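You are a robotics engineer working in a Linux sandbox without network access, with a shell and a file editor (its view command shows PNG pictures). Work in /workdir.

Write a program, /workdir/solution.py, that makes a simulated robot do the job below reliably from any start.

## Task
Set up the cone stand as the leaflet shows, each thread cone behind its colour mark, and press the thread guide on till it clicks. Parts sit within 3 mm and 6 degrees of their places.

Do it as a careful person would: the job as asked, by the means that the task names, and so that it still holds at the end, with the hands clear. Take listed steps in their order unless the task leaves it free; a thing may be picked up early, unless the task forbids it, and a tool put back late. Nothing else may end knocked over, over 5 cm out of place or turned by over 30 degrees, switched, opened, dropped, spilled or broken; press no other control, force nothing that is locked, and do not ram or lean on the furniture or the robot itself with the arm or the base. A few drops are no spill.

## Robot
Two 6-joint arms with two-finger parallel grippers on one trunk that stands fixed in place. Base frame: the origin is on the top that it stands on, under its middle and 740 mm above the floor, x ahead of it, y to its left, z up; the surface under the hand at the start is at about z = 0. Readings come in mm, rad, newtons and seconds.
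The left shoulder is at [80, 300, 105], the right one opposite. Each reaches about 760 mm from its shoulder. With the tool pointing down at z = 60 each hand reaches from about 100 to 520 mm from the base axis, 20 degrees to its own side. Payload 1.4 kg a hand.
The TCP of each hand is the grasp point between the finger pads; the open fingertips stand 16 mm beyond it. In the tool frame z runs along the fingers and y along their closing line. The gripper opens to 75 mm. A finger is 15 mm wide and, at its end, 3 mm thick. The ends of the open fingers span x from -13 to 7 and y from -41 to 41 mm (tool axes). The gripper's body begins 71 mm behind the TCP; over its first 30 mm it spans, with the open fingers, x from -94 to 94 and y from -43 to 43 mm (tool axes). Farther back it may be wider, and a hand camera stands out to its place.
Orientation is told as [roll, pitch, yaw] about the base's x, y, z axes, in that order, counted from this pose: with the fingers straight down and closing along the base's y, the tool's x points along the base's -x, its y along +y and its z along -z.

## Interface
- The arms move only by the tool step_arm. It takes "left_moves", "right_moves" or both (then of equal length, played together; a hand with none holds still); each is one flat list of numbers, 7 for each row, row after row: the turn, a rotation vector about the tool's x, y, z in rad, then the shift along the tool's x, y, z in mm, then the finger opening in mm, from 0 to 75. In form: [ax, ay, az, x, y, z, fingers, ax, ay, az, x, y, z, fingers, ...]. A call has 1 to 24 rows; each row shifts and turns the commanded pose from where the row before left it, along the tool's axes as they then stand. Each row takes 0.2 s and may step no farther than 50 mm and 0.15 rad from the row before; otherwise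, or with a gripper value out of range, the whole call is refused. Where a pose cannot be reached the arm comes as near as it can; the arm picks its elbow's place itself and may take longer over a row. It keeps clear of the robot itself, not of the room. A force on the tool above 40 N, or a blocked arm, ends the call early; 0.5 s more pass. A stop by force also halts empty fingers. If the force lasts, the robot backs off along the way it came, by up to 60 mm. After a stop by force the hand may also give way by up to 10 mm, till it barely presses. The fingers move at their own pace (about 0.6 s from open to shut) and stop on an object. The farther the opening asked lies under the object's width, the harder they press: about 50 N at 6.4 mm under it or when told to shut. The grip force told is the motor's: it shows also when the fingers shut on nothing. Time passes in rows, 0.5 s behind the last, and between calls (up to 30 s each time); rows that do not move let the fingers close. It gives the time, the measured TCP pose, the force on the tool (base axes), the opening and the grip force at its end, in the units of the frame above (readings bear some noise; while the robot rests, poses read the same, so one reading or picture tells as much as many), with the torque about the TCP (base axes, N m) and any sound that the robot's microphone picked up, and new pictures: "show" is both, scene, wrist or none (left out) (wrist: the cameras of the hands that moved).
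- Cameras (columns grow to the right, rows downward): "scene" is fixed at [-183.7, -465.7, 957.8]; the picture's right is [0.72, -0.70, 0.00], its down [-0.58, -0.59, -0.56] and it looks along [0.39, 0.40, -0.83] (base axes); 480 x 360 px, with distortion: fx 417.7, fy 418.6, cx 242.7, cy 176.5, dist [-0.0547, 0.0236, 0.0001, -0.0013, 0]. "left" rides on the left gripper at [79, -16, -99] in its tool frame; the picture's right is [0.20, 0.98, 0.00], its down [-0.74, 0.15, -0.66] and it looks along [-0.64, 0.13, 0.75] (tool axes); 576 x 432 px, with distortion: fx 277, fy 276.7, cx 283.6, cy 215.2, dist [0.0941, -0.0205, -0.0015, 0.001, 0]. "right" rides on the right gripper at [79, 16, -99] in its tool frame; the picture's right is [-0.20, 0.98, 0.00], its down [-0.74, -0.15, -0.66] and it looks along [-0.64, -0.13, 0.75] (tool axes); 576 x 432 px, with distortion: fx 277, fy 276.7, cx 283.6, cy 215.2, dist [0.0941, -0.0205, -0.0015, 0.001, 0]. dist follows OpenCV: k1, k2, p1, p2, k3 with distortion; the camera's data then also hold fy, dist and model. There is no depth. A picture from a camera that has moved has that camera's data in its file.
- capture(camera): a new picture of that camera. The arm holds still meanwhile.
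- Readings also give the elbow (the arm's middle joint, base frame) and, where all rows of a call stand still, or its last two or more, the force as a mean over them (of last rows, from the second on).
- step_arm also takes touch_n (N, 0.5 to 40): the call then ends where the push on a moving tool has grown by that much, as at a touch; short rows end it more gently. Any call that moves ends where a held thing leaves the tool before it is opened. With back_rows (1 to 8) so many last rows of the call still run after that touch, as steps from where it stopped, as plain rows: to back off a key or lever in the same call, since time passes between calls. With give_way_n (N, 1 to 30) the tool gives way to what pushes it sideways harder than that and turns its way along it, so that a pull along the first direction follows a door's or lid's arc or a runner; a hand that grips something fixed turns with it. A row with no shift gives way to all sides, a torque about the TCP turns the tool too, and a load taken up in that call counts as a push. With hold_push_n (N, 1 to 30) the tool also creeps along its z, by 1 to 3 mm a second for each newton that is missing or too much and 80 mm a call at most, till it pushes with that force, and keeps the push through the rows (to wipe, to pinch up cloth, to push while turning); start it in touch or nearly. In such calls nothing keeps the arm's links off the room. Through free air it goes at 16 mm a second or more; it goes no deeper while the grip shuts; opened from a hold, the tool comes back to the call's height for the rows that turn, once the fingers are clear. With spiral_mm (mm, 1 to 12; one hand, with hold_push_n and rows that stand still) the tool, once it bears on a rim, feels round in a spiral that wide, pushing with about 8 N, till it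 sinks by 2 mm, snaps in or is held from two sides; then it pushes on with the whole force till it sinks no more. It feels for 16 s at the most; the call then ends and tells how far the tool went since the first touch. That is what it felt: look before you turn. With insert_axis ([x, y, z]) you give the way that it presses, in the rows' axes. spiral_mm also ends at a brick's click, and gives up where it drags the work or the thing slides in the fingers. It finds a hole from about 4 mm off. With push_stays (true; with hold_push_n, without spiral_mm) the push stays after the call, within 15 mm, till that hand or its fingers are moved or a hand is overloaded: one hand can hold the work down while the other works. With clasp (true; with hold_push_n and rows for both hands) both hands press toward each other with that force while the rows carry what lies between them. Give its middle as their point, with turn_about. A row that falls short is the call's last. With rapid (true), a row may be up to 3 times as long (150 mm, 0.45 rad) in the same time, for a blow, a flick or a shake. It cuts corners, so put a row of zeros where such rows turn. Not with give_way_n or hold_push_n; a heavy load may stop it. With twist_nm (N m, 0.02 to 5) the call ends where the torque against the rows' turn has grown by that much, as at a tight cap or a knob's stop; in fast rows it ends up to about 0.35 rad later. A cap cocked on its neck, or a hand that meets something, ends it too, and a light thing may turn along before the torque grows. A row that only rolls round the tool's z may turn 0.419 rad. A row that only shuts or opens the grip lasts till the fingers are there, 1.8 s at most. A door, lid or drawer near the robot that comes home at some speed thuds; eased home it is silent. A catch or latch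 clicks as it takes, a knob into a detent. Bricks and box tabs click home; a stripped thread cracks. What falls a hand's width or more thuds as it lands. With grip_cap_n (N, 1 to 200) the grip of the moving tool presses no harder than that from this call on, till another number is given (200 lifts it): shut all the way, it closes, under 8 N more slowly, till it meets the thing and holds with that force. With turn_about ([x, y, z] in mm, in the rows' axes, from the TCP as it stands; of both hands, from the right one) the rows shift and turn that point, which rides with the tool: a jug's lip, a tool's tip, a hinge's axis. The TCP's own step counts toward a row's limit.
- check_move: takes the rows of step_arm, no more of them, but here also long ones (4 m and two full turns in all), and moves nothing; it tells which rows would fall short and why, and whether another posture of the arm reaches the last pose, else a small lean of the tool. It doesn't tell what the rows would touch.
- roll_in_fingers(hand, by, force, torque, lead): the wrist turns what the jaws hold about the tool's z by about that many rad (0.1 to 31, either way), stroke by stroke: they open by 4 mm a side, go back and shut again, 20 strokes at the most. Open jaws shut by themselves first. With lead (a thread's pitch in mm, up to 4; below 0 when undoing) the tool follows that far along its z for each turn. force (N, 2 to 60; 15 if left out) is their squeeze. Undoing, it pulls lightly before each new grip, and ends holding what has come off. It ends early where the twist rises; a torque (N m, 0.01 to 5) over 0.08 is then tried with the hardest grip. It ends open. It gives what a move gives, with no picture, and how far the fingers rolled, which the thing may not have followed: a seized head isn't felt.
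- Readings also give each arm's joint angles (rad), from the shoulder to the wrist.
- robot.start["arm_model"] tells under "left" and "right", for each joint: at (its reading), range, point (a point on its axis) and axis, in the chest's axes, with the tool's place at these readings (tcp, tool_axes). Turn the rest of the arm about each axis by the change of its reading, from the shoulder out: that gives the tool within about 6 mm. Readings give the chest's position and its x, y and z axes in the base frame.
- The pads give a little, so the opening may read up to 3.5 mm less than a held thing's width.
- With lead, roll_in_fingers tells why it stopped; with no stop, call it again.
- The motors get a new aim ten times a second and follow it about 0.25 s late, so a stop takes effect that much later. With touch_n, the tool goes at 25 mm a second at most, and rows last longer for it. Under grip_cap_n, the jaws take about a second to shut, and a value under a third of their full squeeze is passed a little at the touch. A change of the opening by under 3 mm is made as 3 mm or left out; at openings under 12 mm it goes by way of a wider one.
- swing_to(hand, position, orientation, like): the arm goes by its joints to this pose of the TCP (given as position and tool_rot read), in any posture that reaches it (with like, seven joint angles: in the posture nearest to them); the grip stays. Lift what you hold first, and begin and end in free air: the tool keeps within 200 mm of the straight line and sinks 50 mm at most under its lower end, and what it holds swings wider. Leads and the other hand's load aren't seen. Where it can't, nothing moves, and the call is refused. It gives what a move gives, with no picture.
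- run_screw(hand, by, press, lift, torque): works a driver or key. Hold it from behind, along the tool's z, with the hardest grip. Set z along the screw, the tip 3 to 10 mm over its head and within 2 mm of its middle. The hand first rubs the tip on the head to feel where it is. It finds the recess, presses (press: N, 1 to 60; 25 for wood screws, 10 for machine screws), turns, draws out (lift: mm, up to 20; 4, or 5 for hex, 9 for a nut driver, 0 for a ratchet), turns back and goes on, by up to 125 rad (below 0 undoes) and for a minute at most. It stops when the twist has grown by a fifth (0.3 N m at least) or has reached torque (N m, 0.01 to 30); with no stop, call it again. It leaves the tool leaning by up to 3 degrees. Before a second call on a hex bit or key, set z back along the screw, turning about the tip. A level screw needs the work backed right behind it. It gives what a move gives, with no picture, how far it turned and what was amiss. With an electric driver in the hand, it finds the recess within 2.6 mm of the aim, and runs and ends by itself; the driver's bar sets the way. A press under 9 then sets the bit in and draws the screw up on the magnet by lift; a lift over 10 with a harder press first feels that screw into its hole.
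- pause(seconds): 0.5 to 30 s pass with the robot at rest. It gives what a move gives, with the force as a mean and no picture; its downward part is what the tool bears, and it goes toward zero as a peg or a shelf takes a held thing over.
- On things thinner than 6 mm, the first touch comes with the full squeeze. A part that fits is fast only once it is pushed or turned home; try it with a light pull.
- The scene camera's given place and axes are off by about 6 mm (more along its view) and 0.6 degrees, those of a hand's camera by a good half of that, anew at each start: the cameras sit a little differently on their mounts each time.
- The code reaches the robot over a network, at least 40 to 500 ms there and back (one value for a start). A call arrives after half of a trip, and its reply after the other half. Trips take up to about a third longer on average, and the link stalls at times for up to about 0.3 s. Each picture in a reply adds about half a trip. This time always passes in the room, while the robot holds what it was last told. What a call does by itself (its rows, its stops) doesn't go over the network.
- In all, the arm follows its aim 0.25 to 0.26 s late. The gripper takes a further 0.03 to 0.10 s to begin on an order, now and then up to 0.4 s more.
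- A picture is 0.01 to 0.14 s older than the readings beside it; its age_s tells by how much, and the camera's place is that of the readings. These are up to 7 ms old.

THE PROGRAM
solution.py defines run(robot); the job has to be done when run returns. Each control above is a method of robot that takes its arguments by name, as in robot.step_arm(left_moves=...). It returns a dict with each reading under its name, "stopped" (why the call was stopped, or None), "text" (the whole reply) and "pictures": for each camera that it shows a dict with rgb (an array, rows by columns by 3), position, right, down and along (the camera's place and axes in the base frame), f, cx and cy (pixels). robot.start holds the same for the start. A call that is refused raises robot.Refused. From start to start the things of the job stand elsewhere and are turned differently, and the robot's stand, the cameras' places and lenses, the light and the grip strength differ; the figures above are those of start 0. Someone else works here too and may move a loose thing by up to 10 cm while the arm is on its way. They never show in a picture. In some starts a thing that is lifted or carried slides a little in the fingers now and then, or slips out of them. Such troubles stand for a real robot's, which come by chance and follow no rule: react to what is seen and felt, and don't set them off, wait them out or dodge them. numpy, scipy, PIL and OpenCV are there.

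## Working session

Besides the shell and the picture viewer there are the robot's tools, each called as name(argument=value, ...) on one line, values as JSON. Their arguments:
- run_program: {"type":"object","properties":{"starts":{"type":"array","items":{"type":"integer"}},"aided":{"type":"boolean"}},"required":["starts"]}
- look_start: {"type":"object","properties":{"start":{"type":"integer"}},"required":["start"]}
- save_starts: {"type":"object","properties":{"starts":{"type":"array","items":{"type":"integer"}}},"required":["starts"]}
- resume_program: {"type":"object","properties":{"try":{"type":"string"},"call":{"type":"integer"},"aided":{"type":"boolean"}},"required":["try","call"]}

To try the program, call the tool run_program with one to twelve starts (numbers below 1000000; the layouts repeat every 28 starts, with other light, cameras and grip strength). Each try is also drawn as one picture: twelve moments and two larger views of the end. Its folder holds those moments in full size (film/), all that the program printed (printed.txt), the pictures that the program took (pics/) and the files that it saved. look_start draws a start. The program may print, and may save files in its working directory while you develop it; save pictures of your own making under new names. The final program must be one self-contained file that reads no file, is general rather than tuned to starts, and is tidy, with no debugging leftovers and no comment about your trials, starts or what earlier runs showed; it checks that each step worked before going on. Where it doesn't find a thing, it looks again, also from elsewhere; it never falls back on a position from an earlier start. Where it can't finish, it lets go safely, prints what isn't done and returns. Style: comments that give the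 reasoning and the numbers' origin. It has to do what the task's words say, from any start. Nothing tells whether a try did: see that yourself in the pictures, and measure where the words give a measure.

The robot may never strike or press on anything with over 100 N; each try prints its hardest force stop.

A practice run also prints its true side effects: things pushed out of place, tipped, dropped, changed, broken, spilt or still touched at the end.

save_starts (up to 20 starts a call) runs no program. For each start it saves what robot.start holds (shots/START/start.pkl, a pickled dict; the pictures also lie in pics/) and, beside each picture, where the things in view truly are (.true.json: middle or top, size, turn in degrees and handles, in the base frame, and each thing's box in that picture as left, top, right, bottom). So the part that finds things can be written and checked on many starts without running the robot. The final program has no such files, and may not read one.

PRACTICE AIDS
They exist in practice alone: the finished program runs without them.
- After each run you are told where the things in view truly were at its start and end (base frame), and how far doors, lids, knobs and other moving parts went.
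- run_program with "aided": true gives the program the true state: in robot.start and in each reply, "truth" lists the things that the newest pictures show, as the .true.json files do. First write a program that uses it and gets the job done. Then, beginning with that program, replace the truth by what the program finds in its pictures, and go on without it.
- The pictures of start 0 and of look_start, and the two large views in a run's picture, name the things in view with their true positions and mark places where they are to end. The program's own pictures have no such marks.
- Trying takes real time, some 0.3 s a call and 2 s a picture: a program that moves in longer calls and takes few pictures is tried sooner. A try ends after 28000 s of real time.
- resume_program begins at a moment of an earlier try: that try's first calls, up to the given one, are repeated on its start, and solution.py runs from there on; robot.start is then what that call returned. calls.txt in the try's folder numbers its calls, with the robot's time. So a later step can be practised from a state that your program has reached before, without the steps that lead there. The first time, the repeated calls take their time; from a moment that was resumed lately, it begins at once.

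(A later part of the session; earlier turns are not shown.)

```bash
cd /workdir && cat src/f_seeing.py
```

```text
# ---------------------------------------------------------------- seeing

def fingers_kind(opening):
    """The fingers' outlines; farther back than these, the real fingers are rounded."""
    solids = finger_solids(opening)
    keeps = (lambda p, eye: p[:, 2] > -10.4,
             lambda p, eye: (p[:, 2] < -11.8) & (p[:, 2] > np.where(p[:, 0] < -5, -24, -38)))
    return Kind("fingers", "dark", solids, [Outline(s, DARK, keep=keeps[k % 2]) for k, s in enumerate(solids)])


def levelled(place):
    return about(UP, yaw_of(place), where(place))


class Calibration:
    """Finds the arms' errors from sightings of things that stand on the table, all seen from several postures."""

    def __init__(self, arms):
        self.arms, self.sightings, self.cuts, self.cost = arms, [], set(), 0.0

    def add(self, view, landmark, seen):
        """A landmark that someone has moved shows as a jump in the misfit; its sightings are then cut in two."""
        weight = np.linalg.cholesky(np.linalg.inv(seen.doubt + spread((0.12, 0.12, 1e4 if seen.kind.round else 0.12), 0.6))).T
        self.sightings.append((view.arm, view.reading, landmark, inverse(view.camera) @ seen.place, weight))
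        best = self.solve(self.cuts)
        if best[0] > self.cost + 30:
            options = [self.solve(self.cuts | {k}) for k, s in enumerate(self.sightings) if s[2] is landmark]
            best = min([(best[0] - 15, *best[1:])] + options[1:], key=lambda option: option[0])
        self.cost, self.cuts, errors, places = best
        for arm, values in zip(self.arms, errors):
            arm.errors = values
        for (_, _, thing, _, _), place in zip(self.sightings, places):
            thing.place = place

    def solve(self, cuts):
        arms, readings, landmarks, seen, weights = zip(*self.sightings)
        readings, seen, weights = np.array(readings), np.array(seen), np.array(weights)
        keys = [(id(mark), sum(c <= k and landmarks[c] is mark for c in cuts)) for k, mark in enumerate(landmarks)]
        firsts = [keys.index(key) for key in dict.fromkeys(keys)]
        index = np.array([firsts.index(keys.index(key)) for key in keys])
        mine = [np.array([a is arm for a in arms]) for arm in self.arms]
        # A tray or the base lies flat on the table; a cone stands on its tray or, less likely, beside it.
        sizes = np.array([(1e-4, 1e-4, 1, 100, 100, 0.2) if landmarks[k].kind.flat else (0.01, 0.01, 1, 100, 100, 2)
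                          for k in firsts])

        def believed(errors):
            cameras = np.empty_like(seen)
            for arm, rows, values in zip(self.arms, mine, errors):
                if rows.any():
                    cameras[rows] = arm.true_camera(readings[rows], values)
            return cameras @ seen

        guesses = levelled(believed([arm.errors for arm in self.arms])[firsts])
        guesses[:, 2, 3] = [0 if landmarks[k].kind.flat else BOARD_TOP for k in firsts]
        split = 2 * len(ERROR_SIZES)

        def unpack(x):
            return x[:split].reshape(2, -1) * ERROR_SIZES, nudged(guesses, x[split:].reshape(-1, 6) * sizes)[index]

        def misfit(x):
            errors, places = unpack(x)
            return np.r_[(weights @ step_between(believed(errors), places)[..., None]).ravel(), x]

        start = np.r_[np.ravel([arm.errors / ERROR_SIZES for arm in self.arms]), np.zeros(sizes.size)]
        result = least_squares(misfit, start, loss="soft_l1", f_scale=3, x_scale="jac", ftol=1e-3, max_nfev=20)
        return (result.cost, cuts, *unpack(result.x))


UNKNOWN_HEIGHT = 120.0      # the cones' tops; only the mast and the leaflet are taller
TABLE = ((60, 640), (-780, 480))      # x and y of what the hands can reach on it


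class Eyes:
    """Takes pictures and keeps the scene's things in line with them."""

    def __init__(self, robot, scene):
        self.robot, self.scene = robot, scene
        self.postures = {arm: [] for arm in scene.arms}      # from where each arm has looked round lately

    def measure_mount(self, arm, picture):
        """The camera sits some 3 mm off its given place; the fingers in its picture show where."""
        fingers, = fit([View(picture, arm.given_mount)], [Thing(fingers_kind(arm.width), HERE, spread(0.3, 3.6))],
                       reaches=(14, 10, 7, 5, 3, 2))
        if fingers.support > arm.mount_support:
            arm.mount, arm.mount_support = inverse(fingers.place) @ arm.given_mount, fingers.support

    def picture(self, arm):
        picture = self.robot.capture(camera=arm.side)["pictures"][arm.side]
        arm.reading = camera_of(picture) @ inverse(arm.given_mount)
        if arm.mount_support < 0.85 and arm.width > 70:
            self.measure_mount(arm, picture)
        self.scene.update()
        view, other = View(picture, arm.camera), self.scene.other(arm)
        view.arm, view.reading = arm, arm.reading
        view.blot(view.free, [b[0] for b in arm.bodies(arm.q[None], loaded=False)[:5]], 4)
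        view.blot(view.free, [b[0] for b in other.bodies(other.q[None], loaded=False)], 3)
        return view

    def travel(self, arm, goal):
        """Moves an arm to these joint angles if there is a clear way."""
        path = self.scene.way(arm, goal)
        if path is not None:
            arm.follow(path)
        return path is not None

    def go_to_see(self, arm, point, distance, **wishes):
        """Brings an arm's camera before a point; tells whether that could be done."""
        return any(self.travel(arm, goal) for goal in islice(self.scene.viewpoints(arm, point, distance, **wishes), 3))

    def look_round(self, arm, point, count):
        """Up to `count` views of the things round a point, each from a new posture."""
        self.park(self.scene.other(arm))
        near = [t for t in self.scene.things if norm((where(t.place) - point)[:2]) < 100]
        for _ in range(count):
            if self.go_to_see(arm, point, 260, seen=self.postures[arm], through=near):
                self.postures[arm] = self.postures[arm][-7:] + [arm.q]
                view = self.picture(arm)
                view.blot(view.free, [s for a in self.scene.arms if a.load for s in a.load.solids()], 6)
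                yield view

    def park(self, arm):
        """Folds an arm up at its own side, high over the trays."""
        tool = about(UP, arm.sign * 50 * DEG, arm.chain.foot) @ shifted(aimed(0, 32 * DEG), (190, 0, 225))
        if norm(arm.angles_for(tool) - arm.q) > 0.1:
            self.travel(arm, arm.angles_for(tool))

    @staticmethod
    def candidates(views, kind, stances, known=(), area=TABLE):
        """Rough poses of a kind, best first; what the `known` things of the same look cover does not count."""
        greys = {"dark": ("dark",), "metal": ("dark", "pale", "metal"), "pale": ("pale",)}.get(kind.look, (kind.look,))
        alike = [s for t in known if t.kind.look in greys for s in t.solids()]
        images = [view.blot(view.likeness(kind.look), alike, 2) for view in views]
        spots = grid(*(np.arange(*ends, kind.pitch) for ends in area), (0,))
        if len(kind.cores) == 1 and not kind.flat:     # most spots are ruled out by the look of the middle alone
            centres = spots + apply(stances, kind.middle).mean(0)
            votes = np.array([view.lookup(image, view.local(centres)) / norm(view.local(centres)) ** 2
                              for view, image in zip(views, images)])
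            spots = spots[votes.sum(0) > 0.1 * np.abs(votes).sum(0)]
        return sweep(views, images, kind, stances, spots, (10 if kind is GUIDE else 50) * DEG)    # its hub tells no heading

    def sight(self, view, kind, last=None):
        """A landmark in a single view whose camera may be degrees and centimetres off."""
        if last is None:
            stances = kind.headed(HERE)
            middle, reach = where(view.camera) + 240 * unit(view.camera[:3, 2] * (1, 1, 0)), 230
        else:          # 100 mm for someone's doing, and some more for the arm's error
            stances = about(UP, yaw_of(last) + np.arange(-30, 31, 5) * DEG)[:1 if kind.round else None]
            middle, reach = where(last), 130
        guesses = self.candidates([view], kind, shifted(stances, BOARD_TOP * kind.round * UP),
                                  area=middle[:2, None] + (-reach, reach))
        found = [fit([view], [Thing(kind, guess, spread(4, 20))], reaches=(16, 11, 7, 5, 3, 2, 2))[0]
                 for guess in islice(guesses, 4)]
        best = max(found, key=lambda t: t.count * t.support, default=None)
        return best if best and best.support > 0.66 and best.count > (30 if kind.round else 70) else None

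    def survey(self):
        """Finds the base, the pad tray and the cones, and calibrates both arms on them; returns the views."""
        scene, (left, right) = self.scene, self.scene.arms
        scene.floor, scene.things = UNKNOWN_HEIGHT, []
        calibration, landmarks, views = Calibration(scene.arms), {}, []
        plain, cones = base(), list(CONES.values())

        def study(view, kinds):
            views.append(view)
            for kind in kinds:
                view.camera = view.arm.camera
                found = self.sight(view, kind, landmarks[kind].place if kind in landmarks else None)
                if found:
                    if kind not in landmarks:
                        landmarks[kind] = Thing(kind, found.place)
                        scene.things.append(landmarks[kind])
                    calibration.add(view, landmarks[kind], found)

        def middle(kinds):
            return np.mean([apply(landmarks[k].place, k.middle) for k in kinds if k in landmarks], 0)

        for arm, kinds, heading in ((left, [FULL_TRAY], -15), (right, cones, -30), (right, [plain], 40)):
            for aside, radius in ((0, 130), (-28, 130), (28, 130), (0, 210), (-45, 190), (45, 190)):
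                if not all(kind in landmarks for kind in kinds):
                    if self.travel(arm, arm.angles_for(arm.drawn_in((heading + aside) * DEG, radius))):
                        study(self.picture(arm), kinds)
            if not any(kind in landmarks for kind in kinds):
                raise Trouble(f"the {kinds[0].name} is not to be seen")
        # The table stands in a corner, whose right wall is 235 mm or more past the middle of the cones. Till the
        # leaflet is found, a wider one is taken to stand close behind the base.
        scene.walls = [block(3000, 200, 0, 1000) + (middle(cones)[1] - 210 - 100) * Y,
                       LEAFLET.solids[0] * (1, 1.5, 1) + middle([plain]) + 140 * X]
        for arm, kinds, count in ((right, [plain], 4), (right, cones, 3), (right, [FULL_TRAY], 1), (left, [plain], 4),
                                  (left, [FULL_TRAY], 4)):
            for view in self.look_round(arm, middle(kinds), count):
                study(view, kinds)
        for view in views:
            view.camera = view.arm.true_camera(view.reading, view.arm.errors)
        scene.stand, tray = landmarks[plain], landmarks[FULL_TRAY]
        tray.kind = TRAY
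        scene.things += [Thing(PAD, tray.place @ pose(p)) for p in PAD_PLACES] + [Thing(MAST, tray.place @ pose(MAST_PLACE))]
        return views

    def read_marks(self, views):
        """The colours of the base's marks, in the order of the spindles."""
        spots = apply(self.scene.stand.place, np.array([m.mean(0) for m in marks()]))
        likes = {colour: sum(v.lookup(v.likeness(colour), v.local(spots)) for v in views) for colour in CONES}
        return max(permutations(CONES), key=lambda order: sum(likes[colour][k] for k, colour in enumerate(order)))

    @staticmethod
    def refine(views, kind, guess, others):
        """Fits one thing in the views that show it best."""
        doubt = spread(10, 6) if isinstance(kind, Part) else spread((0.2, 0.2, 4), (8, 8, 0.7))
        if kind is MAST and lean_of(guess) < 10 * DEG:      # it mirrors the wood, but it stands only in a socket
            doubt = spread(0.7, 2)
        chosen = [views[k] for k in clearest(views, apply(guess, np.vstack(kind.cores)), 3)] or views[-1:]
        found = [fit(chosen, [Thing(kind, guess @ twist, doubt)], others, reaches=(10, 10, 7, 4, 3, 2))[0]
                 for twist in (HERE, *kind.lookalikes)]
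        return max(found, key=lambda thing: thing.support + 0.1 * (thing is found[0]))

    def detect(self, views, kind, number, known, area=TABLE, stances=None):
        """Up to `number` things of a kind that the views show, besides the `known` things."""
        found = []

        def offer(thing, enough):
            """False fits have up to half of their outline met, true ones mostly over three quarters."""
            middle = apply(thing.place, kind.middle)
            apart = all(norm(middle - apply(t.place, t.kind.middle)) > 22 for t in known + found if t.kind.look == kind.look)
            if len(found) < number and apart and thing.support > enough and thing.count > 35:
                found.append(thing)

        for group in stances or [shifted(kind.headed(s), z * UP) for s in kind.stances for z in kind.levels]:
            tried = []
            for guess in islice(self.candidates(views, kind, group, known + found, area), 30 if kind is GUIDE else 6 + 2 * number):
                tried.append(self.refine(views, kind, guess, known + found))
                offer(tried[-1], 0.8)
                if len(found) == number:
                    return found
            for thing in sorted(tried, key=lambda t: -t.support)[:2 * number]:
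                offer(self.refine(views, kind, thing.place, known + found), 0.6)
            if len(found) == number:
                break
        return found

    def fills(self, views, thing):
        """Whether a thing's look fills its outline; that tells more than edges do where dark stands on dark."""
        others = [s for t in self.scene.loose() if t not in (thing, self.scene.stand) for s in t.solids()]
        hits = []
        for view in views:
            inside = cv2.erode(1 - view.blot(np.ones_like(view.free), thing.solids()[:1], 1), np.ones((7, 7), np.uint8))
            hits += list(view.likeness(thing.kind.look)[view.blot(inside & view.free, others, 1) > 0] > -0.5)
        return len(hits) < 60 or np.mean(hits) > 0.75

    def confirm(self, views, thing):
        """Whether a thing is still there, which holds unless near views show otherwise. Its pose is kept up."""
        kind = thing.kind
        views = [v for v in views if norm(apply(thing.place, kind.middle) - where(v.camera)) < 380 + kind.radius]
        if not views or (thing.seat is not None and kind is HOLDER):
            return self.fills(views, thing)
        found = self.refine(views, kind, thing.place, [t for t in self.scene.loose() if t is not thing])
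        if found.shown > 30 and not found.convincing:
            return False
        if found.shown > 30 and thing.seat is None:
            thing.place = found.place
        self.scene.update()
        return thing.seat is None or found.shown <= 30 or norm(where(found.place) - where(thing.place)) < 9

    def take_stock(self, views, doubted):
        """Brings the scene in line with these views. Returns the missing kinds of part, and the base if it is missing.

        Mounted parts can't get away, so only those in `doubted` are checked.
        """
        scene, missing = self.scene, []

        def seek(kind, near, stances=None, without=None):
            known = [t for t in scene.loose() if t is not without and not (without is scene.stand and t.seat is not None)]
            return self.detect(views, kind, 1, known, np.asarray(near)[:2, None] + (-130, 130), stances)

        for thing in [t for t in scene.loose() if not isinstance(t.kind, Part)]:     # faint things stay as known if not found
            if not self.confirm(views, thing):
                headings = about(UP, yaw_of(thing.place) + np.arange(-45, 46, 5) * DEG)
                found = seek(thing.kind, where(thing.place), [headings], thing)
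                thing.place = found[0].place if found else thing.place
                missing += [thing.kind] * (thing is scene.stand and not found)
                scene.update()
        for thing in [t for t in scene.loose() if isinstance(t.kind, Part) and (t.seat is None or t in doubted)]:
            if not self.confirm(views, thing):
                scene.things.remove(thing)
        if not scene.of(MAST):
            scene.things.append(Thing(MAST, scene.of(TRAY)[0].place @ pose(MAST_PLACE)))
            if not self.refine(views, MAST, scene.things[-1].place, scene.loose()[:-1]).convincing:
                scene.things.pop()
        for kind in (PAD, HOLDER, *CONES.values(), GUIDE, MAST):
            number = (len(SPINDLES) if kind in (PAD, HOLDER) else 1) - len(scene.of(kind))
            stances = [shifted(MAST.headed(MAST.stances[1]), 4 * UP)] if kind is MAST else None
            found = self.detect(views, kind, number, scene.loose(), stances=stances) if number else []
            scene.things += found
            missing += [kind] * (len(found) < number)
        for kind, parts in ((CONE_TRAY, list(CONES.values())), (REST, [GUIDE])):
            places = [where(t.place) for t in scene.things if t.kind in parts]
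            if places and not scene.of(kind):
                scene.things += seek(kind, np.mean(places, 0))
        if not scene.of(LEAFLET):
            scene.things += seek(LEAFLET, where(scene.stand.place) + 230 * X, [about(UP, np.arange(-40, 41, 5) * DEG)])
        if scene.of(LEAFLET):
            del scene.walls[1:]
        return missing

    def search(self, spots, views=(), doubted=()):
        """Looks round these spots and takes stock; while something is missing, it looks farther afield."""
        scene, views, missing = self.scene, list(views), list(CONES.values())
        for stage in range(4):
            scene.floor = UNKNOWN_HEIGHT if set(missing) & set(CONES.values()) else 55.0     # a holder on a tray
            for arm in scene.arms:
                for spot in spots:
                    views += self.look_round(arm, spot, int(arm.sign * spot[1] > -180) + int(arm.sign * spot[1] > -40))
            before = scene.loose()
            missing = self.take_stock(views, doubted) if views else missing
            if not missing:
                break
            if stage == 0:      # where they were, or where their like are kept
                homes = [TRAY if kind in (PAD, HOLDER, MAST) else REST if kind is GUIDE else CONE_TRAY for kind in missing]
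                spots = [*spots[-1:], *(where(t.place) for t in before if t not in scene.things or t.kind in homes)][:4]
            else:
                spots = grid([(400,), (180,), ()][stage - 1], np.arange(-520, 400, 180), (20,))
        scene.floor = 55.0 if missing else 30.0
        if scene.stand.kind in missing:
            raise Trouble("the base is not to be seen")

    @staticmethod
    def expected(thing, arm):
        """A thing as a fit's first guess. In a hand it is free mainly to pivot about the closing line, and to slide."""
        if not arm:
            return Thing(thing.kind, thing.place, spread(1 if thing.kind is MAST else 4, 3))
        to_part = carried(inverse(arm.grip.tool))
        doubt = spread((0.5, 1.2, 0.7) if thing.kind is MAST else (3, 4, 2), (2, 0.8, 2))
        return Thing(thing.kind.held, thing.place, to_part @ doubt @ to_part.T)

    @staticmethod
    def slipped(views, arm, guess, others):
        """The best fit for a load that has swung between the fingertips or slid down, sought in steps of 8 and 12 mm."""
        pivot = arm.tool @ pose(PINCH)
        slips = grid(np.arange(-48, 49, 8), (0, 12, 24))
        places = pivot @ about(Y, slips[:, 0] / guess.kind.radius) @ inverse(pivot) @ guess.place
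        found = [fit(views, [Thing(guess.kind, place, 2 * guess.doubt)], others, (14, 7, 3, 2), 2)[0]
                 for place in shifted(places, -slips[:, 1:] * UP)]
        return found[np.argmax([t.count / (t.shown + 5) for t in found] - slips.clip(-24, 24) ** 2 @ (1e-4, 2e-4))]

    def measure(self, views, thing, with_stand=False):
        """Refits a thing that should be about where it is believed to be, and the stand if asked; returns the fit."""
        scene = self.scene
        scene.update()
        arm = next((arm for arm in scene.arms if arm.load is thing), None)
        members = [t for t in scene.assembly() if with_stand and t is not thing]
        others = [t for t in scene.things if t is not thing and t not in members]
        # A cone has nearly 2 mm of play on its holder, the mast next to none in its socket.
        stand = [Thing(t.kind, t.place, spread(0.7, 3) if t is scene.stand else spread(0.1, 0.2) if t.kind is MAST
                       else spread(0.3, (1.2, 1.2, 0.4)), t.seat) for t in members]
        guess, reaches = self.expected(thing, arm), (22, 10, 5, 3, 2, 2)
        found = fit(views, stand + [guess], others, reaches, 2)
        if arm and found[-1].support < 0.6:
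            guess.place = self.slipped(views, arm, guess, others + found[:-1]).place
            again = fit(views, stand + [guess], others, reaches[1:], 1)
            found = again if again[-1].support > found[-1].support + 0.1 else found
        if with_stand:
            scene.stand_found = found[0].convincing
            if not scene.stand_found:
                raise Trouble("the base is not where it was")
            scene.stand.place = found[0].place
        if not found[-1].convincing:
            raise Trouble(f"the {thing.kind.name} is not where it was")
        thing.place = found[-1].place
        if arm:
            arm.grip = Grip(0 * UP, inverse(thing.place) @ arm.tool, 0 * UP, arm.grip.width)
        scene.update()
        return found[-1]
```

```bash
cd /workdir && cat src/g_job.py
```

```text
# ---------------------------------------------------------------- the job

class Seat(namedtuple("Seat", "kind host offset")):
    """Where a kind of part belongs on its host, which is the base or the mast."""

    @property
    def place(self):
        return self.host.place @ self.offset


class Job:
    def __init__(self, robot):
        self.arms = [Arm(robot, side) for side in ("left", "right")]
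        self.scene = Scene(self.arms)
        self.eyes = Eyes(robot, self.scene)
        self.colours = None                   # of the marks
        self.part, self.seat = None, None     # what is being worked on
        self.clicked = False
        for arm in self.arms:
            self.eyes.measure_mount(arm, robot.start["pictures"][arm.side])

    def prepare(self):
        for arm in self.arms:      # straight up from between whatever is near, then back toward the shoulder
            arm.slide(shifted(aimed(yaw_of(arm.tool @ DOWNWARD), 15 * DEG), where(arm.tool) * (1, 1, 0) + 175 * UP))
            arm.slide(arm.drawn_in(arm.q[0], 170), 25)
        views = self.eyes.survey()
        self.colours = self.eyes.read_marks(views)
        self.scene.stand.kind = base(self.colours)
        self.eyes.search([], views[3:])

    def steps(self):
        """The seats of each of the leaflet's steps."""
        stand, on_pad = self.scene.stand, PLATE_TOP + 8
        yield [Seat(PAD, stand, pose((u, 0, PLATE_TOP))) for u in SPINDLES]
        yield [Seat(HOLDER, stand, pose((u, 0, on_pad))) for u in SPINDLES]
        yield [Seat(CONES[colour], stand, pose((u, 0, on_pad))) for colour, u in zip(self.colours, SPINDLES)]
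        yield [Seat(MAST, stand, pose(PLATE_TOP * UP))]
        yield [Seat(GUIDE, self.scene.of(MAST)[0], pose((196 - GUIDE.depth) * UP))]

    def open_seats(self):
        """The empty seats of the first step that is not done."""
        self.scene.update()
        for step in self.steps():
            empty = [seat for seat in step if not any(t.seat is not None and norm(where(t.place) - where(seat.place)) < 30
                                                      for t in self.scene.of(seat.kind))]
            if empty:
                return empty
        return []

    def choose(self):
        """A part and a seat for it, with the first leg of its route.

        Far seats come first, so that no hand has to reach over mounted parts; near parts, for the same reason.
        """
        scene, best = self.scene, None
        pairs = [(thing, seat) for seat in self.open_seats() for thing in scene.of(seat.kind) if thing.seat is None]
        pairs = [pair for pair in pairs if pair[0] not in scene.loose()] or pairs
        if not pairs:
            raise Trouble(f"the {self.open_seats()[0].kind.name} is not to be seen")
        stock = np.mean([where(thing.place) for thing, _ in pairs], 0)
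        pairs.sort(key=lambda pair: (-norm(where(pair[1].place) - stock), where(pair[0].place)[0]))
        for thing, seat in pairs:
            leg = scene.route(thing, seat.place)
            if leg and (best is None or leg.cost < best[2].cost):
                best = thing, seat, leg
            if best and (best[2].last or best[2].cost < 2 * RELAY_COST):
                break
        if not best:
            raise Trouble(f"no way to bring the {pairs[0][0].kind.name} to its place")
        return best

    def advance(self):
        """Picks up a part unless one is held, and brings it to its seat or to a place on the way there."""
        self.part = None
        thing, seat, leg = self.choose()
        self.part, self.seat = thing, seat
        if not leg.arm.load:
            self.scene.setbacks.append(leg.take)      # till it has turned out otherwise
            self.pick(leg.arm, thing, leg.grip, leg.take)
            leg = self.scene.route(thing, seat.place)
            if not leg:
                raise Trouble(f"the {thing.kind.name} sits askew in the hand")
            self.scene.setbacks.pop()
        self.scene.setbacks.append(leg.give)
        if leg.last:
            self.put_on(leg.arm, seat, leg.give)
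        else:
            self.set_down(leg.arm, leg.give)
            self.look([leg.arm], thing)
        self.scene.setbacks.pop()

    def go(self, arm, tool):
        self.eyes.park(self.scene.other(arm))
        if not self.eyes.travel(arm, arm.angles_for(tool)):
            raise Trouble(f"no clear way for the {arm.side} hand")

    def look(self, arms, *things):
        self.eyes.measure([self.eyes.picture(arm) for arm in arms], things)

    def pick(self, arm, thing, grip, tool):
        kind = thing.kind
        arm.fingers(grip.width + kind.play)
        self.go(arm, tool @ pose(-BACK_OFF * UP))
        for _ in range(3):       # seen from here, the part's pose bears the same error as the hand's
            self.look([arm], thing)
            thing.place = kind.nearest(thing.place, tool @ inverse(grip.tool))
            tool = thing.place @ grip.tool
            if norm(where(tool @ pose(-BACK_OFF * UP)) - where(arm.tool)) < 7:
                break
            arm.slide(tool @ pose(-BACK_OFF * UP))
        if arm.approach(tool, tool[:3, 2], 1.5) > 4:
            raise Trouble(f"the fingers met something before the {kind.name}")
        arm.fingers(kind.shut, grip_cap_n=kind.squeeze)
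        if not (kind.shut or grip.width) - 6 < arm.width < grip.width + 3:
            raise Trouble(f"the fingers did not shut on the {kind.name}")
        arm.load, arm.grip = thing, Grip(0 * UP, inverse(thing.place) @ arm.tool, 0 * UP, grip.width)
        arm.slide(shifted(arm.tool, LIFT * UP), 5)
        self.look([arm], thing)

    @staticmethod
    def over(arm, seat, height):
        """The tool pose that holds the arm's load this high over its seat."""
        return seat.kind.nearest(seat.place @ pose(height * UP), arm.tool @ inverse(arm.grip.tool)) @ arm.grip.tool

    def post_watcher(self, arm, seat, seen=()):
        """Brings the other hand's camera to see the seat from the side, out of the carrying hand's way."""
        scene, kind = self.scene, seat.kind
        tip = apply(seat.place, (kind.depth + HOVER / 2) * UP)
        seated = self.over(arm, seat, 0)
        way = arm.angles_for(np.array([self.over(arm, seat, kind.depth / 2), seated, seated @ pose(-BACK_OFF * UP)]))
        swept = [solid for body in arm.bodies(way, loaded=False) for solid in body]
        across = unit((tip - where((scene.other(arm) if seen else arm).camera)) * (1, 1, 0))
        return self.eyes.go_to_see(scene.other(arm), tip, 150, seen=seen, also=swept, across=across, steep=0.45)

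    @staticmethod
    def offset(thing, seat):
        """How far a part is above its seat, beside it, and turned from it."""
        step = step_between(seat.place, seat.kind.nearest(thing.place, seat.place))
        return step[5], norm(step[3:5]), norm(step[:3])

    def enter(self, arm, seat, cameras, thorough):
        """Lines the load up over its seat and lowers it by a part of the way; tells whether it went on."""
        thing, depth = arm.load, seat.kind.depth
        for _ in range(3):
            views = [self.eyes.picture(camera) for camera in cameras]
            self.eyes.measure(views, (seat.host, thing))
            miss = step_between(arm.tool, self.over(arm, seat, depth + HOVER))
            if norm(miss[3:]) < 8 and norm(miss[:3]) < 2.5 * DEG:
                if thorough and len(cameras) > 1 and self.post_watcher(arm, seat, [cameras[1].q]):
                    self.eyes.measure(views + [self.eyes.picture(cameras[1])], (seat.host, thing))
                break
            arm.slide(self.over(arm, seat, depth + HOVER), 4)
        arm.approach(self.over(arm, seat, depth + 4), -UP, 0.6)
        arm.sink((where(arm.tool) - where(self.over(arm, seat, depth - 16)))[2])
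        self.look(cameras, seat.host, thing)
        above, beside, turned = self.offset(thing, seat)
        return above < depth - 7 and beside < 4.5 and turned < 10 * DEG

    def put_on(self, arm, seat, tool):
        scene, thing = self.scene, arm.load
        kind, depth = thing.kind, thing.kind.depth
        self.go(arm, shifted(tool, (depth + HOVER) * UP))
        cameras = [arm, scene.other(arm)] if self.post_watcher(arm, seat) else [arm]
        for attempt in range(3):      # the mast's foot is out of its own hand's sight, so that takes a third view
            if self.enter(arm, seat, cameras, attempt or kind is MAST):
                break
            arm.slide(shifted(arm.tool, (depth + HOVER - self.offset(thing, seat)[0]) * UP), 6)
        else:
            raise Trouble(f"the {kind.name} does not go on")
        arm.sink(self.offset(thing, seat)[0] + 3)
        scene.update()
        if self.offset(thing, seat)[0] > 7:
            raise Trouble(f"the {kind.name} sticks on its way down")
        self.mount(thing, seat)
        self.release(arm)
        if kind is HOLDER:
            seated = self.eyes.fills([self.eyes.picture(arm)], thing)
        else:       # the task's 3 mm and 6 degrees, and 2 mm more for what the pictures may be off by
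            self.look(cameras, seat.host, thing)
            seated = np.all(np.abs(self.offset(thing, seat)) < (5, 5, 6 * DEG))
            self.mount(thing, seat)
        if not seated:
            raise Trouble(f"the {kind.name} does not sit right")

    def mount(self, thing, seat):
        thing.place = seat.kind.nearest(seat.place, thing.place) if seat.kind.round else seat.place
        thing.seat = inverse(self.scene.stand.place) @ thing.place

    def set_down(self, arm, tool):
        self.go(arm, shifted(tool, LIFT * UP))
        if not arm.approach(shifted(tool, 10 * UP), -UP, 3.0):
            arm.sink((where(arm.tool) - where(tool))[2] + 8)
        self.release(arm)

    def release(self, arm):
        self.scene.update()
        opening = arm.grip.width + arm.load.kind.play
        arm.load = None
        arm.fingers(opening)
        arm.slide(arm.tool @ pose(-BACK_OFF * UP), 8)

    def press_guide(self):
        """Held by its rod, the guide would cant under a firm push. So the shut fingers press on the hub itself."""
        self.part, guide = None, self.scene.of(GUIDE)[0]
        top = apply(guide.place, HUB_TOP * UP)
        arm, tool = self.scene.pressing(top) or (None, None)
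        if not arm:
            raise Trouble("no hand can press on the thread guide")
        self.scene.setbacks.append(tool)
        self.go(arm, shifted(tool, BACK_OFF * UP))
        self.look([arm], guide)
        arm.fingers(0)
        tool = shifted(tool, apply(guide.place, HUB_TOP * UP) - top)
        arm.approach(shifted(tool, 4 * UP), -UP)
        arm.heard = ""
        arm.sink(16, 7)
        arm.press(lambda: "snap" in arm.heard or "click" in arm.heard)
        self.clicked = "snap" in arm.heard or "click" in arm.heard
        arm.slide(shifted(arm.tool, BACK_OFF * UP))
        arm.fingers(40)
        if not self.clicked:
            raise Trouble("the thread guide did not click")

    def get_clear(self, arm):
        """Takes a hand out of whatever it was in the middle of. It keeps a part that it still holds."""
        scene, thing = self.scene, arm.load
        arm.fingers(arm.opening)
        scene.update()
        above, beside, _ = self.offset(thing, self.seat) if thing else (0, 0, 0)
        if thing and arm.holding:
            rise = thing.kind.depth + HOVER - above if beside < 25 else LIFT + 10 - np.vstack(thing.solids())[:, 2].min()
            if rise > 5:
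                arm.slide(shifted(arm.tool, rise * UP), 6)
            return
        if thing and beside < 8 and above < thing.kind.depth + 2 * HOVER:      # it may have dropped into place
            self.mount(thing, self.seat)
        elif thing:
            scene.things.remove(thing)
        arm.load, obstacles = None, scene.obstacles(arm)
        if arm.opening < WIDE_OPEN and (thing or arm.holding):
            arm.fingers(max(arm.width, arm.grip.width if thing else 0) + 12)
        if obstacles.gap(arm.bodies(arm.q[None]))[0] < 15 or thing:
            ways = [between(arm.tool, shifted(arm.tool, BACK_OFF * way), 4) for way in (-arm.tool[:3, 2], UP)]
            ways = [way for way in ways if np.isfinite(arm.strain(way[-1], 0))]
            if ways:
                arm.slide(max(ways, key=lambda way: obstacles.gap(arm.bodies(arm.angles_for(way))).sum())[-1], 8)

    def put_aside(self, arm):
        leg = self.scene.route(arm.load)
        if not leg:
            raise Trouble(f"no room to put the {arm.load.kind.name} down")
        self.set_down(arm, leg.give)

    def regain(self):
        """After a setback: frees the hands, and finds out where everything is now."""
        scene, part = self.scene, self.part
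        for arm in self.arms:
            self.get_clear(arm)
        for arm in self.arms:
            if arm.load:
                try:
                    self.look([arm], arm.load)
                except Trouble:       # it has turned in the fingers
                    self.put_aside(arm)
        spots = [where(scene.stand.place)] + [where(t.place) * (1, 1, 0) for t in [part] if t and not any(a.load for a in self.arms)]
        self.eyes.search(spots, doubted=[part])
        for seat in self.open_seats():
            for thing in scene.of(seat.kind):
                if thing.seat is None and thing in scene.loose() and np.all(np.abs(self.offset(thing, seat)) < (7, 7, 10 * DEG)):
                    self.mount(thing, seat)

    def work(self):
        """Goes on with the job from wherever it stands."""
        if self.colours is None:
            self.prepare()
        else:
            self.regain()
        while self.open_seats():
            self.advance()
        if not self.clicked:
            self.press_guide()

    def leave(self):
        """Puts down what is held and takes the hands away."""
        for arm in self.arms:
            self.get_clear(arm)
            if arm.load:
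                self.put_aside(arm)
        for arm in self.arms:
            self.eyes.park(arm)
            arm.fingers(WIDE_OPEN)

    def report(self):
        if self.colours is None:
            return "Not done: nothing is set up, as the stand and its parts were not found."
        if self.open_seats():
            names = ", ".join(seat.kind.name for seat in self.open_seats())
            return f"Not done: still to go on are {names}, and the parts of any later steps."
        return "Done." if self.clicked else "Not done: the thread guide is on the mast, but it has not clicked."


def run(robot):
    job = Job(robot)
    for task, tries in ((job.work, 20), (job.leave, 3)):
        for _ in range(tries):
            try:
                task()
                break
            except (Trouble, robot.Refused) as trouble:
                print("Setback:", trouble)
    print(job.report())
```

```bash
cd /workdir && cat devhooks.py devtail.py build.py; cat mt.sh mall.py ml.py; nproc; free -g
```

```text
def _cal(r,t,self,view,landmark,seen):
    if _CFG.get('cal') or self.cuts: L('cal #%d %s'%(_R[0].n,view.arm.side[0]),brief(seen),'-> cost %.0f'%self.cost,self.cuts or '',where(landmark.place).round(1),'%.1fs'%t)
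    self.n=getattr(self,'n',0)+1;_CFG['calinfo']='%d sightings cost %.0f'%(self.n,self.cost)
after(Calibration,'add',_cal)
after(Eyes,'sight',lambda r,t,self,view,kind,*a:None if r or kind.round else L('no sight #%d'%_R[0].n,kind.name,'%.1fs'%t))
after(Scene,'way',lambda r,t,self,arm,goal:L('  way',arm.side,'none' if r is None else len(r),'%.1fs'%t) if r is None or t>4 else None)
after(Eyes,'survey',lambda r,t,self:L('survey #%d'%_R[0].n,_CFG['calinfo'],'mounts',*['%.2f'%a.mount_support for a in self.scene.arms],*[a.errors[:6]/DEG for a in self.scene.arms]))
def _stock(r,t,self,views,*a):
    L('stock #%d %d views %.0fs missing'%(_R[0].n,len(views),t),[k.name for k in r])
    L('   ','; '.join('%s %s l%.0f'%(t.kind.name.replace('thread ','').replace('cone h','h').replace('felt ',''),apply(t.place,t.kind.middle).round().astype(int),lean_of(t.place)/DEG)+(' s%.2f'%t.support if t.support else '') for t in self.scene.things if t.seat is None))
after(Eyes,'take_stock',_stock)
after(Eyes,'confirm',lambda r,t,self,views,thing:None if r else L('  GONE',thing.kind.name,where(thing.place).round(),brief(_LAST[0][1][0])))
_measure=Eyes.measure;_LAST=[None]
def measure(self,views,thing,with_stand=False):
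    self.scene.update();before=[t.place for t in [self.scene.stand]*with_stand+[thing]];tag='';_LAST[0]=None;_LAST[1:]=[]
    try: r=_measure(self,views,thing,with_stand);_LAST[0]=r.made;return r
    except Trouble: tag=' FAIL';raise
    finally:
        vs,out,others=_LAST[0];out=[out[0]]*with_stand+[out[-1]];tag+=' SLIPFIT'*(len(_LAST)>2)
        L('  see #%d v%d'%(_R[0].n,len(views)),' | '.join('%s d%s %.1fdeg s%.2f n%d'%(t.kind.name.split()[-1],(where(t.place)-where(b)).round(1),norm(step_between(b,t.place)[:3])/DEG,t.support,t.count) for t,b in zip(out,before)),
          'rel %s %s'%((lambda d:(where(d).round(1),(d[:2,2]/DEG).round(1)))(inverse(out[0].place)@out[1].place)) if len(out)==2 else 'at %s'%where(out[0].place).round(1),tag)
        if _CFG.get('draw'): show(out[-1])
Eyes.measure=measure
_fit2=fit
def fit(views,things,others=(),*a,**k):
    out=_fit2(views,things,others,*a,**k);_LAST[0]=out[0].made;_LAST[1:]=_LAST[1:3]+[1];return out
def _tilt(tool): return np.degrees(np.arccos(-tool[2,2]))
after(Job,'choose',lambda r,t,self:L('== #%d %.0fs'%(_R[0].n,max(a.reply['clock'] for a in self.arms)),r[0].kind.name,where(r[0].place).round(),'->',where(r[1].offset),r[2].arm.side,'cost %.1f'%r[2].cost,'tilt %.0f'%_tilt(r[2].take),'' if r[2].last else 'RELAY %s'%where(r[2].give).round(),'%.1fs'%t))
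after(Arm,'approach',lambda r,t,self,goal,*a:L('  appr #%d short %.1f'%(_R[0].n,r),'miss',(where(self.tool)-where(goal)).round(1),(step_between(goal,self.tool)[:3]/DEG).round(1),'F',self.reply[self.side+'_force']))
after(Arm,'sink',lambda r,t,self,depth,*a,**k:L('  sink #%d %.1f of %.1f'%(_R[0].n,r,depth),'F',self.reply[self.side+'_force']))
after(Arm,'fingers',lambda r,t,self,o,**k:L('  grip #%d'%_R[0].n,self.width,self.reply[self.side+'_gripper_force']) if k else None)
after(Job,'post_watcher',lambda r,t,self,*a:L('  watcher',r,'%.1fs'%t))
after(Job,'enter',lambda r,t,self,*a:None if r else L('  NOT ENTERED'))
after(Eyes,'fills',lambda r,t,self,views,thing:None if r else L('  NOT FILLED',thing.kind.name))
after(Arm,'press',lambda r,t,self,*a:L('  press #%d'%_R[0].n,self.heard))
def print(*a,**k):
    import builtins
    if 'file' in k: return builtins.print(*a,**k)
    if _LOG[0]: L('!! #%d'%_R[0].n,*a)
    if a[0]!='Setback:' and not isinstance(_R[0],Replayer): builtins.print(*a)
def _kinds(job): return {k.name:k for k in [PAD,HOLDER,MAST,GUIDE,TRAY,CONE_TRAY,REST,LEAFLET,*CONES.values(),base(job.colours)]}
def snapshot(job):
    sc=job.scene
    d=dict(start={k:v for k,v in _CFG['start'].items() if k!='pictures'},colours=job.colours,walls=sc.walls,setbacks=sc.setbacks,floor=sc.floor,things=[(t.kind.name,t.place,t.seat) for t in sc.things],
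      arms=[dict({k:getattr(a,k) for k in('errors','mount','given_mount','mount_support','opening','reading','width','reply')},load=sc.things.index(a.load) if a.load else None,grip=a.grip and a.grip.__dict__) for a in job.arms])
    for a in d['arms']: a['reply']={k:v for k,v in a['reply'].items() if k!='pictures'}
    _os.makedirs('snap',exist_ok=True);_pk.dump(d,open('snap/%d.pkl'%_R[0].n,'wb'))
def restore(robot,path):
    d=_pk.load(open(path,'rb'));_CFG['start']=d['start'];real=robot.start;mm=Eyes.measure_mount;Eyes.measure_mount=lambda *a:None
    robot.start=dict(d['start'],pictures={s:dict(position=(0,0,0),right=X,down=Y,along=UP) for s in('left','right')});job=Job(robot);robot.start=real;Eyes.measure_mount=mm
    sc=job.scene;job.colours=d['colours'];sc.walls=d['walls'];sc.floor=d['floor'];sc.setbacks=d.get('setbacks',[]);K=_kinds(job)
    for n,p,s in d['things']: t=Thing(K[n],p);t.seat=s;sc.things.append(t)
    sc.stand=[t for t in sc.things if t.kind.name=='base'][0]
    for a,x in zip(job.arms,d['arms']):
        a.__dict__.update(x);a.load=None if x['load'] is None else sc.things[x['load']]
        if x['grip']: a.grip=Grip.__new__(Grip);a.grip.__dict__.update(x['grip'])
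    return job
_advance=Job.advance
class Enough(BaseException): pass
def advance(self):
    if not isinstance(_R[0],Replayer): snapshot(self)
    _CFG['count']=_CFG.get('count',0)+1
    if _CFG['count']>_CFG.get('limit',999): raise Enough
    _advance(self)
Job.advance=advance
_regain=Job.regain
def regain(self):
    if _CFG.pop('fresh',0): return
    _CFG['troubles']=_CFG.get('troubles',0)+1
    if _CFG['troubles']>_CFG.get('most',6): raise Enough
    _regain(self)
Job.regain=regain
_press=Job.press_guide
def press_guide(self):
    if not isinstance(_R[0],Replayer): snapshot(self)
    _press(self)
Job.press_guide=press_guide
def devrun(robot):
    global Job
    _CFG['start']=robot.start;J=Job
    try:
        if _CFG.get('resume'):
            import glob as _g
            run_,n=_CFG['resume'];job=restore(robot,_g.glob('/workdir/runs/%s*/snap/%d.pkl'%(run_,n))[0]);robot.n=n
            exec(_CFG.get('code',''),dict(globals(),job=job));Job=lambda r:job;_CFG['fresh']=1
        _run(robot)
    except Enough: L('limit reached')
    finally: Job=J
def dump_measure(self,views,things):
    sc=self.scene;sc.update();_os.makedirs(_CFG.get('mdir','meas'),exist_ok=True)
    d=dict(n=_R[0].n,colours=_CFG['job'].colours,views=[dict({k:v for k,v in v.__dict__.items() if k not in('arm','rgb','free')},side=v.arm.side,free=cv2.imencode('.png',v.free)[1]) for v in views],
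      things=[(t.kind.name,t.place,t.seat) for t in sc.things],asked=[sc.things.index(t) for t in things],setbacks=[],
      arms=[dict({k:getattr(a,k) for k in('errors','mount','given_mount','mount_support','opening','reading','width')},reply={},load=sc.things.index(a.load) if a.load else None,grip=a.grip and a.grip.__dict__) for a in sc.arms],walls=sc.walls,floor=sc.floor,start={k:v for k,v in _CFG['start'].items() if k!='pictures'})
    _pk.dump(d,open('%s/%03d.pkl'%(_CFG.get('mdir','meas'),_R[0].n),'wb'))
_m2=Eyes.measure
def measure2(self,views,thing,with_stand=False):
    if not _CFG.get('nodump'): dump_measure(self,views,[self.scene.stand]*with_stand+[thing])
    return _m2(self,views,thing,with_stand)
Eyes.measure=measure2
after(Eyes,'picture',lambda r,t,*a:setattr(r,'n',_R[0].n))
after(Job,'__init__',lambda r,t,self,robot:_CFG.update(job=self))

# ======== development harness (never part of the final file)
import pickle as _pk, time as _tm, os as _os, json as _js, traceback as _tb
np.set_printoptions(suppress=True,precision=1,linewidth=250)
_LOG=[None]
def L(*a):
    print(*a,file=_LOG[0],flush=True)
class Recorder:
    def __init__(s,robot,n=0):
        s.r=robot;s.start=robot.start;s.Refused=robot.Refused;s.n=n;s.f=open('calls.pkl','wb');s.truth={};s.keep(None,{},robot.start)
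    def keep(s,m,k,r):
        d=dict(r);d['pictures']={c:{a:b for a,b in p.items() if a!='rgb'} for c,p in (r.get('pictures') or {}).items()}
        _pk.dump((s.n,m,k,d),s.f);s.f.flush()
    def __getattr__(s,m):
        def call(**k):
            r=getattr(s.r,m)(**k);s.n+=1;s.keep(m,k,r);_note(s.n,m,k,r);return r
        return call
class Replayer:
    class Refused(Exception): pass
    def __init__(s,run):
        s.run=run;s.calls=[];f=open(run+'/calls.pkl','rb')
        try:
            while 1: s.calls.append(_pk.load(f))
        except EOFError: pass
        import glob as _g
        fs=sorted(_g.glob(run+'/pics/*.png'),key=lambda f:int(f.split('/')[-1].split('_')[0]));s.file={}
        for c in ('scene','left','right'):
            for n,f in zip([n for n,m,k,d in s.calls if c in d['pictures']],[f for f in fs if f.endswith(c+'.png')]): s.file[n,c]=f
        s.i=0;s.n=s.calls[0][0];s.start=s.load(0)
    def load(s,i):
        n,m,k,d=s.calls[i]
        for c,p in d['pictures'].items(): p['rgb']=cv2.imread(s.file[n,c])[...,::-1].copy()
        return d
    def __getattr__(s,m):
        def call(**k):
            s.i+=1
            if s.i>=len(s.calls) or s.calls[s.i][1]!=m or set(k)!=set(s.calls[s.i][2]) or k.get('camera')!=s.calls[s.i][2].get('camera'): raise SystemExit('replay diverges at %d'%s.i)
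            s.n=s.calls[s.i][0];r=s.load(s.i);_note(s.n,m,k,r);return r
        return call
_R=[None];_TRUTH=[]
def _note(n,m,k,r):
    _TRUTH[:]=r.get('truth') or _TRUTH
    if m=='capture': return
    h='left' if 'left_moves' in k or k.get('hand')=='left' else 'right'
    o={a:b for a,b in k.items() if 'moves' not in a};rows=np.reshape(k.get(h+'_moves',[0]*7),(-1,7))
    extra=[l for l in r['text'].split('\n') if any(w in l.lower() for w in('sound','click','thud','short','slid','heard'))]
    if _CFG.get('calls') or (r['stopped'] and 'as was asked' not in r['stopped'] and 'grip_cap_n' not in o) or extra: L('  #%d %s %dr'%(n,h[0],len(rows)),np.round(r[h+'_position'],1),'F',r[h+'_force'],'w',r[h+'_opening'],r[h+'_gripper_force'],o or '',(r['stopped'] or '')[:110],*[e[:200] for e in extra])
_CFG={}
def overlay(views,things,others,name):
    ims=[]
    for v in views[:3]:
        im=cv2.resize((255*(v.rgb/255)**.8*(.7+.3*v.free[...,None])).astype(np.uint8),None,fx=2,fy=2,interpolation=cv2.INTER_CUBIC)
        ts=things if v is views[0] else _fit([v],[Thing(t.kind,t.place,VIEW_DOUBT) for t in things],others,(4,2))
        for t in ts:
            e=Edges(v,t.kind.outlines,t.place,t.kind.screens(v,t.place,[(o.kind,o.place) for o in [*ts,*others] if o is not t]));off,seen=e.measure(2)
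            for p,ok in zip(e.pixels,seen&(abs(off)<.9)): cv2.circle(im,tuple(np.round(((p+.5)*2-.5)*8).astype(int)),11,(0,255,0) if ok else (255,0,0),-1,cv2.LINE_AA,3)
        ims.append(im[::-1,::-1])
    cv2.imwrite(name,np.hstack(ims)[...,::-1],[cv2.IMWRITE_JPEG_QUALITY,88])
def brief(t): return '%s %s y%.1f l%.1f s%.2f n%d'%(t.kind.name,where(t.place).round(1),yaw_of(t.place)/DEG,lean_of(t.place)/DEG,t.support,t.count)
_fit=fit;_FITS=[]
def fit(views,things,others=(),*a,**k):
    out=_fit(views,things,others,*a,**k)
    for t in out: t.made=(views,out,[Thing(o.kind,o.place) for o in others])
    if _CFG.get('fits'): L('     fit@%d v%d'%(_R[0].n,len(views)),' | '.join(brief(t) for t in out))
    return out
def show(t,tag=''):
    if _CFG.get('draw') and hasattr(t,'made'):
        _os.makedirs(_CFG.get('dir','ov'),exist_ok=True);overlay(*t.made,'%s/%03d_%s%s.jpg'%(_CFG.get('dir','ov'),_R[0].n,t.kind.name.replace(' ','_'),tag))
def after(cls,name,f):
    g=getattr(cls,name)
    def h(*a,**k):
        t=_tm.process_time();r=g(*a,**k);f(r,_tm.process_time()-t,*a,**k);return r
    setattr(cls,name,h)
exec(open('/workdir/devhooks.py').read())
_run=run
def run(robot):
    _CFG.update(_js.load(open('/workdir/devcfg.json')));_LOG[0]=open('dev.log','w')
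    _js.dump(dict(_CFG),open('cfg.json','w'));_R[0]=Recorder(robot,_CFG.get('resume',[0,0])[1]);t=_tm.time()
    try: devrun(_R[0])
    except Exception: L(_tb.format_exc());print(_tb.format_exc()[-100:])
    L('real %.0f s cpu %.0f s calls %d'%(_tm.time()-t,_tm.process_time(),_R[0].n))
def zoom(views,t,others=(),size=300,refit=True):
    ims=[]
    for v in views:
        th=_fit([v],[Thing(t.kind,t.place,VIEW_DOUBT)],others,(4,2,2))[0] if refit and v is not views[0] else t
        c=v.pixels(v.local(apply(th.place,np.vstack(t.kind.cores))));m=(c.min(0)+c.max(0))/2;k=size/(np.ptp(c,axis=0).max()*1.35)
        M=np.array([[-k,0,size/2+k*m[0]],[0,-k,size/2+k*m[1]]]);im=cv2.warpAffine((255*(v.rgb/255)**.6*(.7+.3*v.free[...,None])).astype(np.uint8),M,(size,size),flags=cv2.INTER_CUBIC)
        e=Edges(v,t.kind.outlines,th.place,t.kind.screens(v,th.place,[(o.kind,o.place) for o in others if o is not t]));off,seen=e.measure(2)
        for p,ok in zip(e.pixels@M[:,:2].T+M[:,2],seen&(abs(off)<.9)): cv2.circle(im,tuple(np.round(p*8).astype(int)),12,(0,255,0) if ok else (255,0,0),-1,cv2.LINE_AA,3)
        ims.append(im[...,::-1])
    return ims
import glob,sys
s=''.join(open(f).read() for f in sorted(glob.glob('/workdir/src/*.py')))
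if 'final' not in sys.argv: s+=open('/workdir/devtail.py').read()
open('/workdir/solution.py','w').write(s);compile(s,'solution.py','exec');print(s.count('\n'),'lines')
python3 mall.py '023_start[012]' m1.txt & python3 mall.py '023_start[569]' m2.txt; wait; cat m1.txt m2.txt > m.txt
exec(open('ml.py').read())
_LOG[0]=open(sys.argv[2],'w')
for f in cases(sys.argv[1],lambda names,d:True):
    job,views,things=load(f);_LOG[0].write(tag(f).split(':')[0]);t=time.time()
    for m in job.scene.of(MAST):
        if m.seat is not None: m.seat=pose(12*UP)
    try: job.eyes.measure(views,things[-1],len(things)>1)
    except Trouble: pass
# loads saved measure calls
exec(open("/workdir/lib.py").read())
exec(open('/workdir/devtail.py').read())
_LOG[0]=sys.stdout;_CFG.update(nodump=1,dir='/workdir/v/ov')
_RP={}
def load(f):
    run=f.split('/meas')[0]
    if run not in _RP: _RP[run]=Replayer(run)
    R=_R[0]=_RP[run];d=pickle.load(open(f,'rb'));R.n=d['n'];job=restore(R,f);views=[]
    for x in d['views']:
        v=View.__new__(View);v.__dict__.update(x);v.free=cv2.imdecode(x['free'],0);v.arm=job.arms[x['side']=='right']
        v.rgb=cv2.GaussianBlur(cv2.imread(R.file[x['n'],x['side']])[...,::-1].astype(np.float32),(0,0),.6);views.append(v)
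    return job,views,[job.scene.things[k] for k in d['asked']]
def cases(pattern,test):
    for f in sorted(glob.glob('/workdir/runs/%s*/meas/*.pkl'%pattern)):
        d=pickle.load(open(f,'rb'))
        if test([d['things'][k][0] for k in d['asked']],d): yield f
def tag(f): return f.split('start')[1].replace('/meas/',':')[:-4]
2
               total        used        free      shared  buff/cache   available
Mem:               3           0           3           0           0           3
Swap:              0           0           0
```

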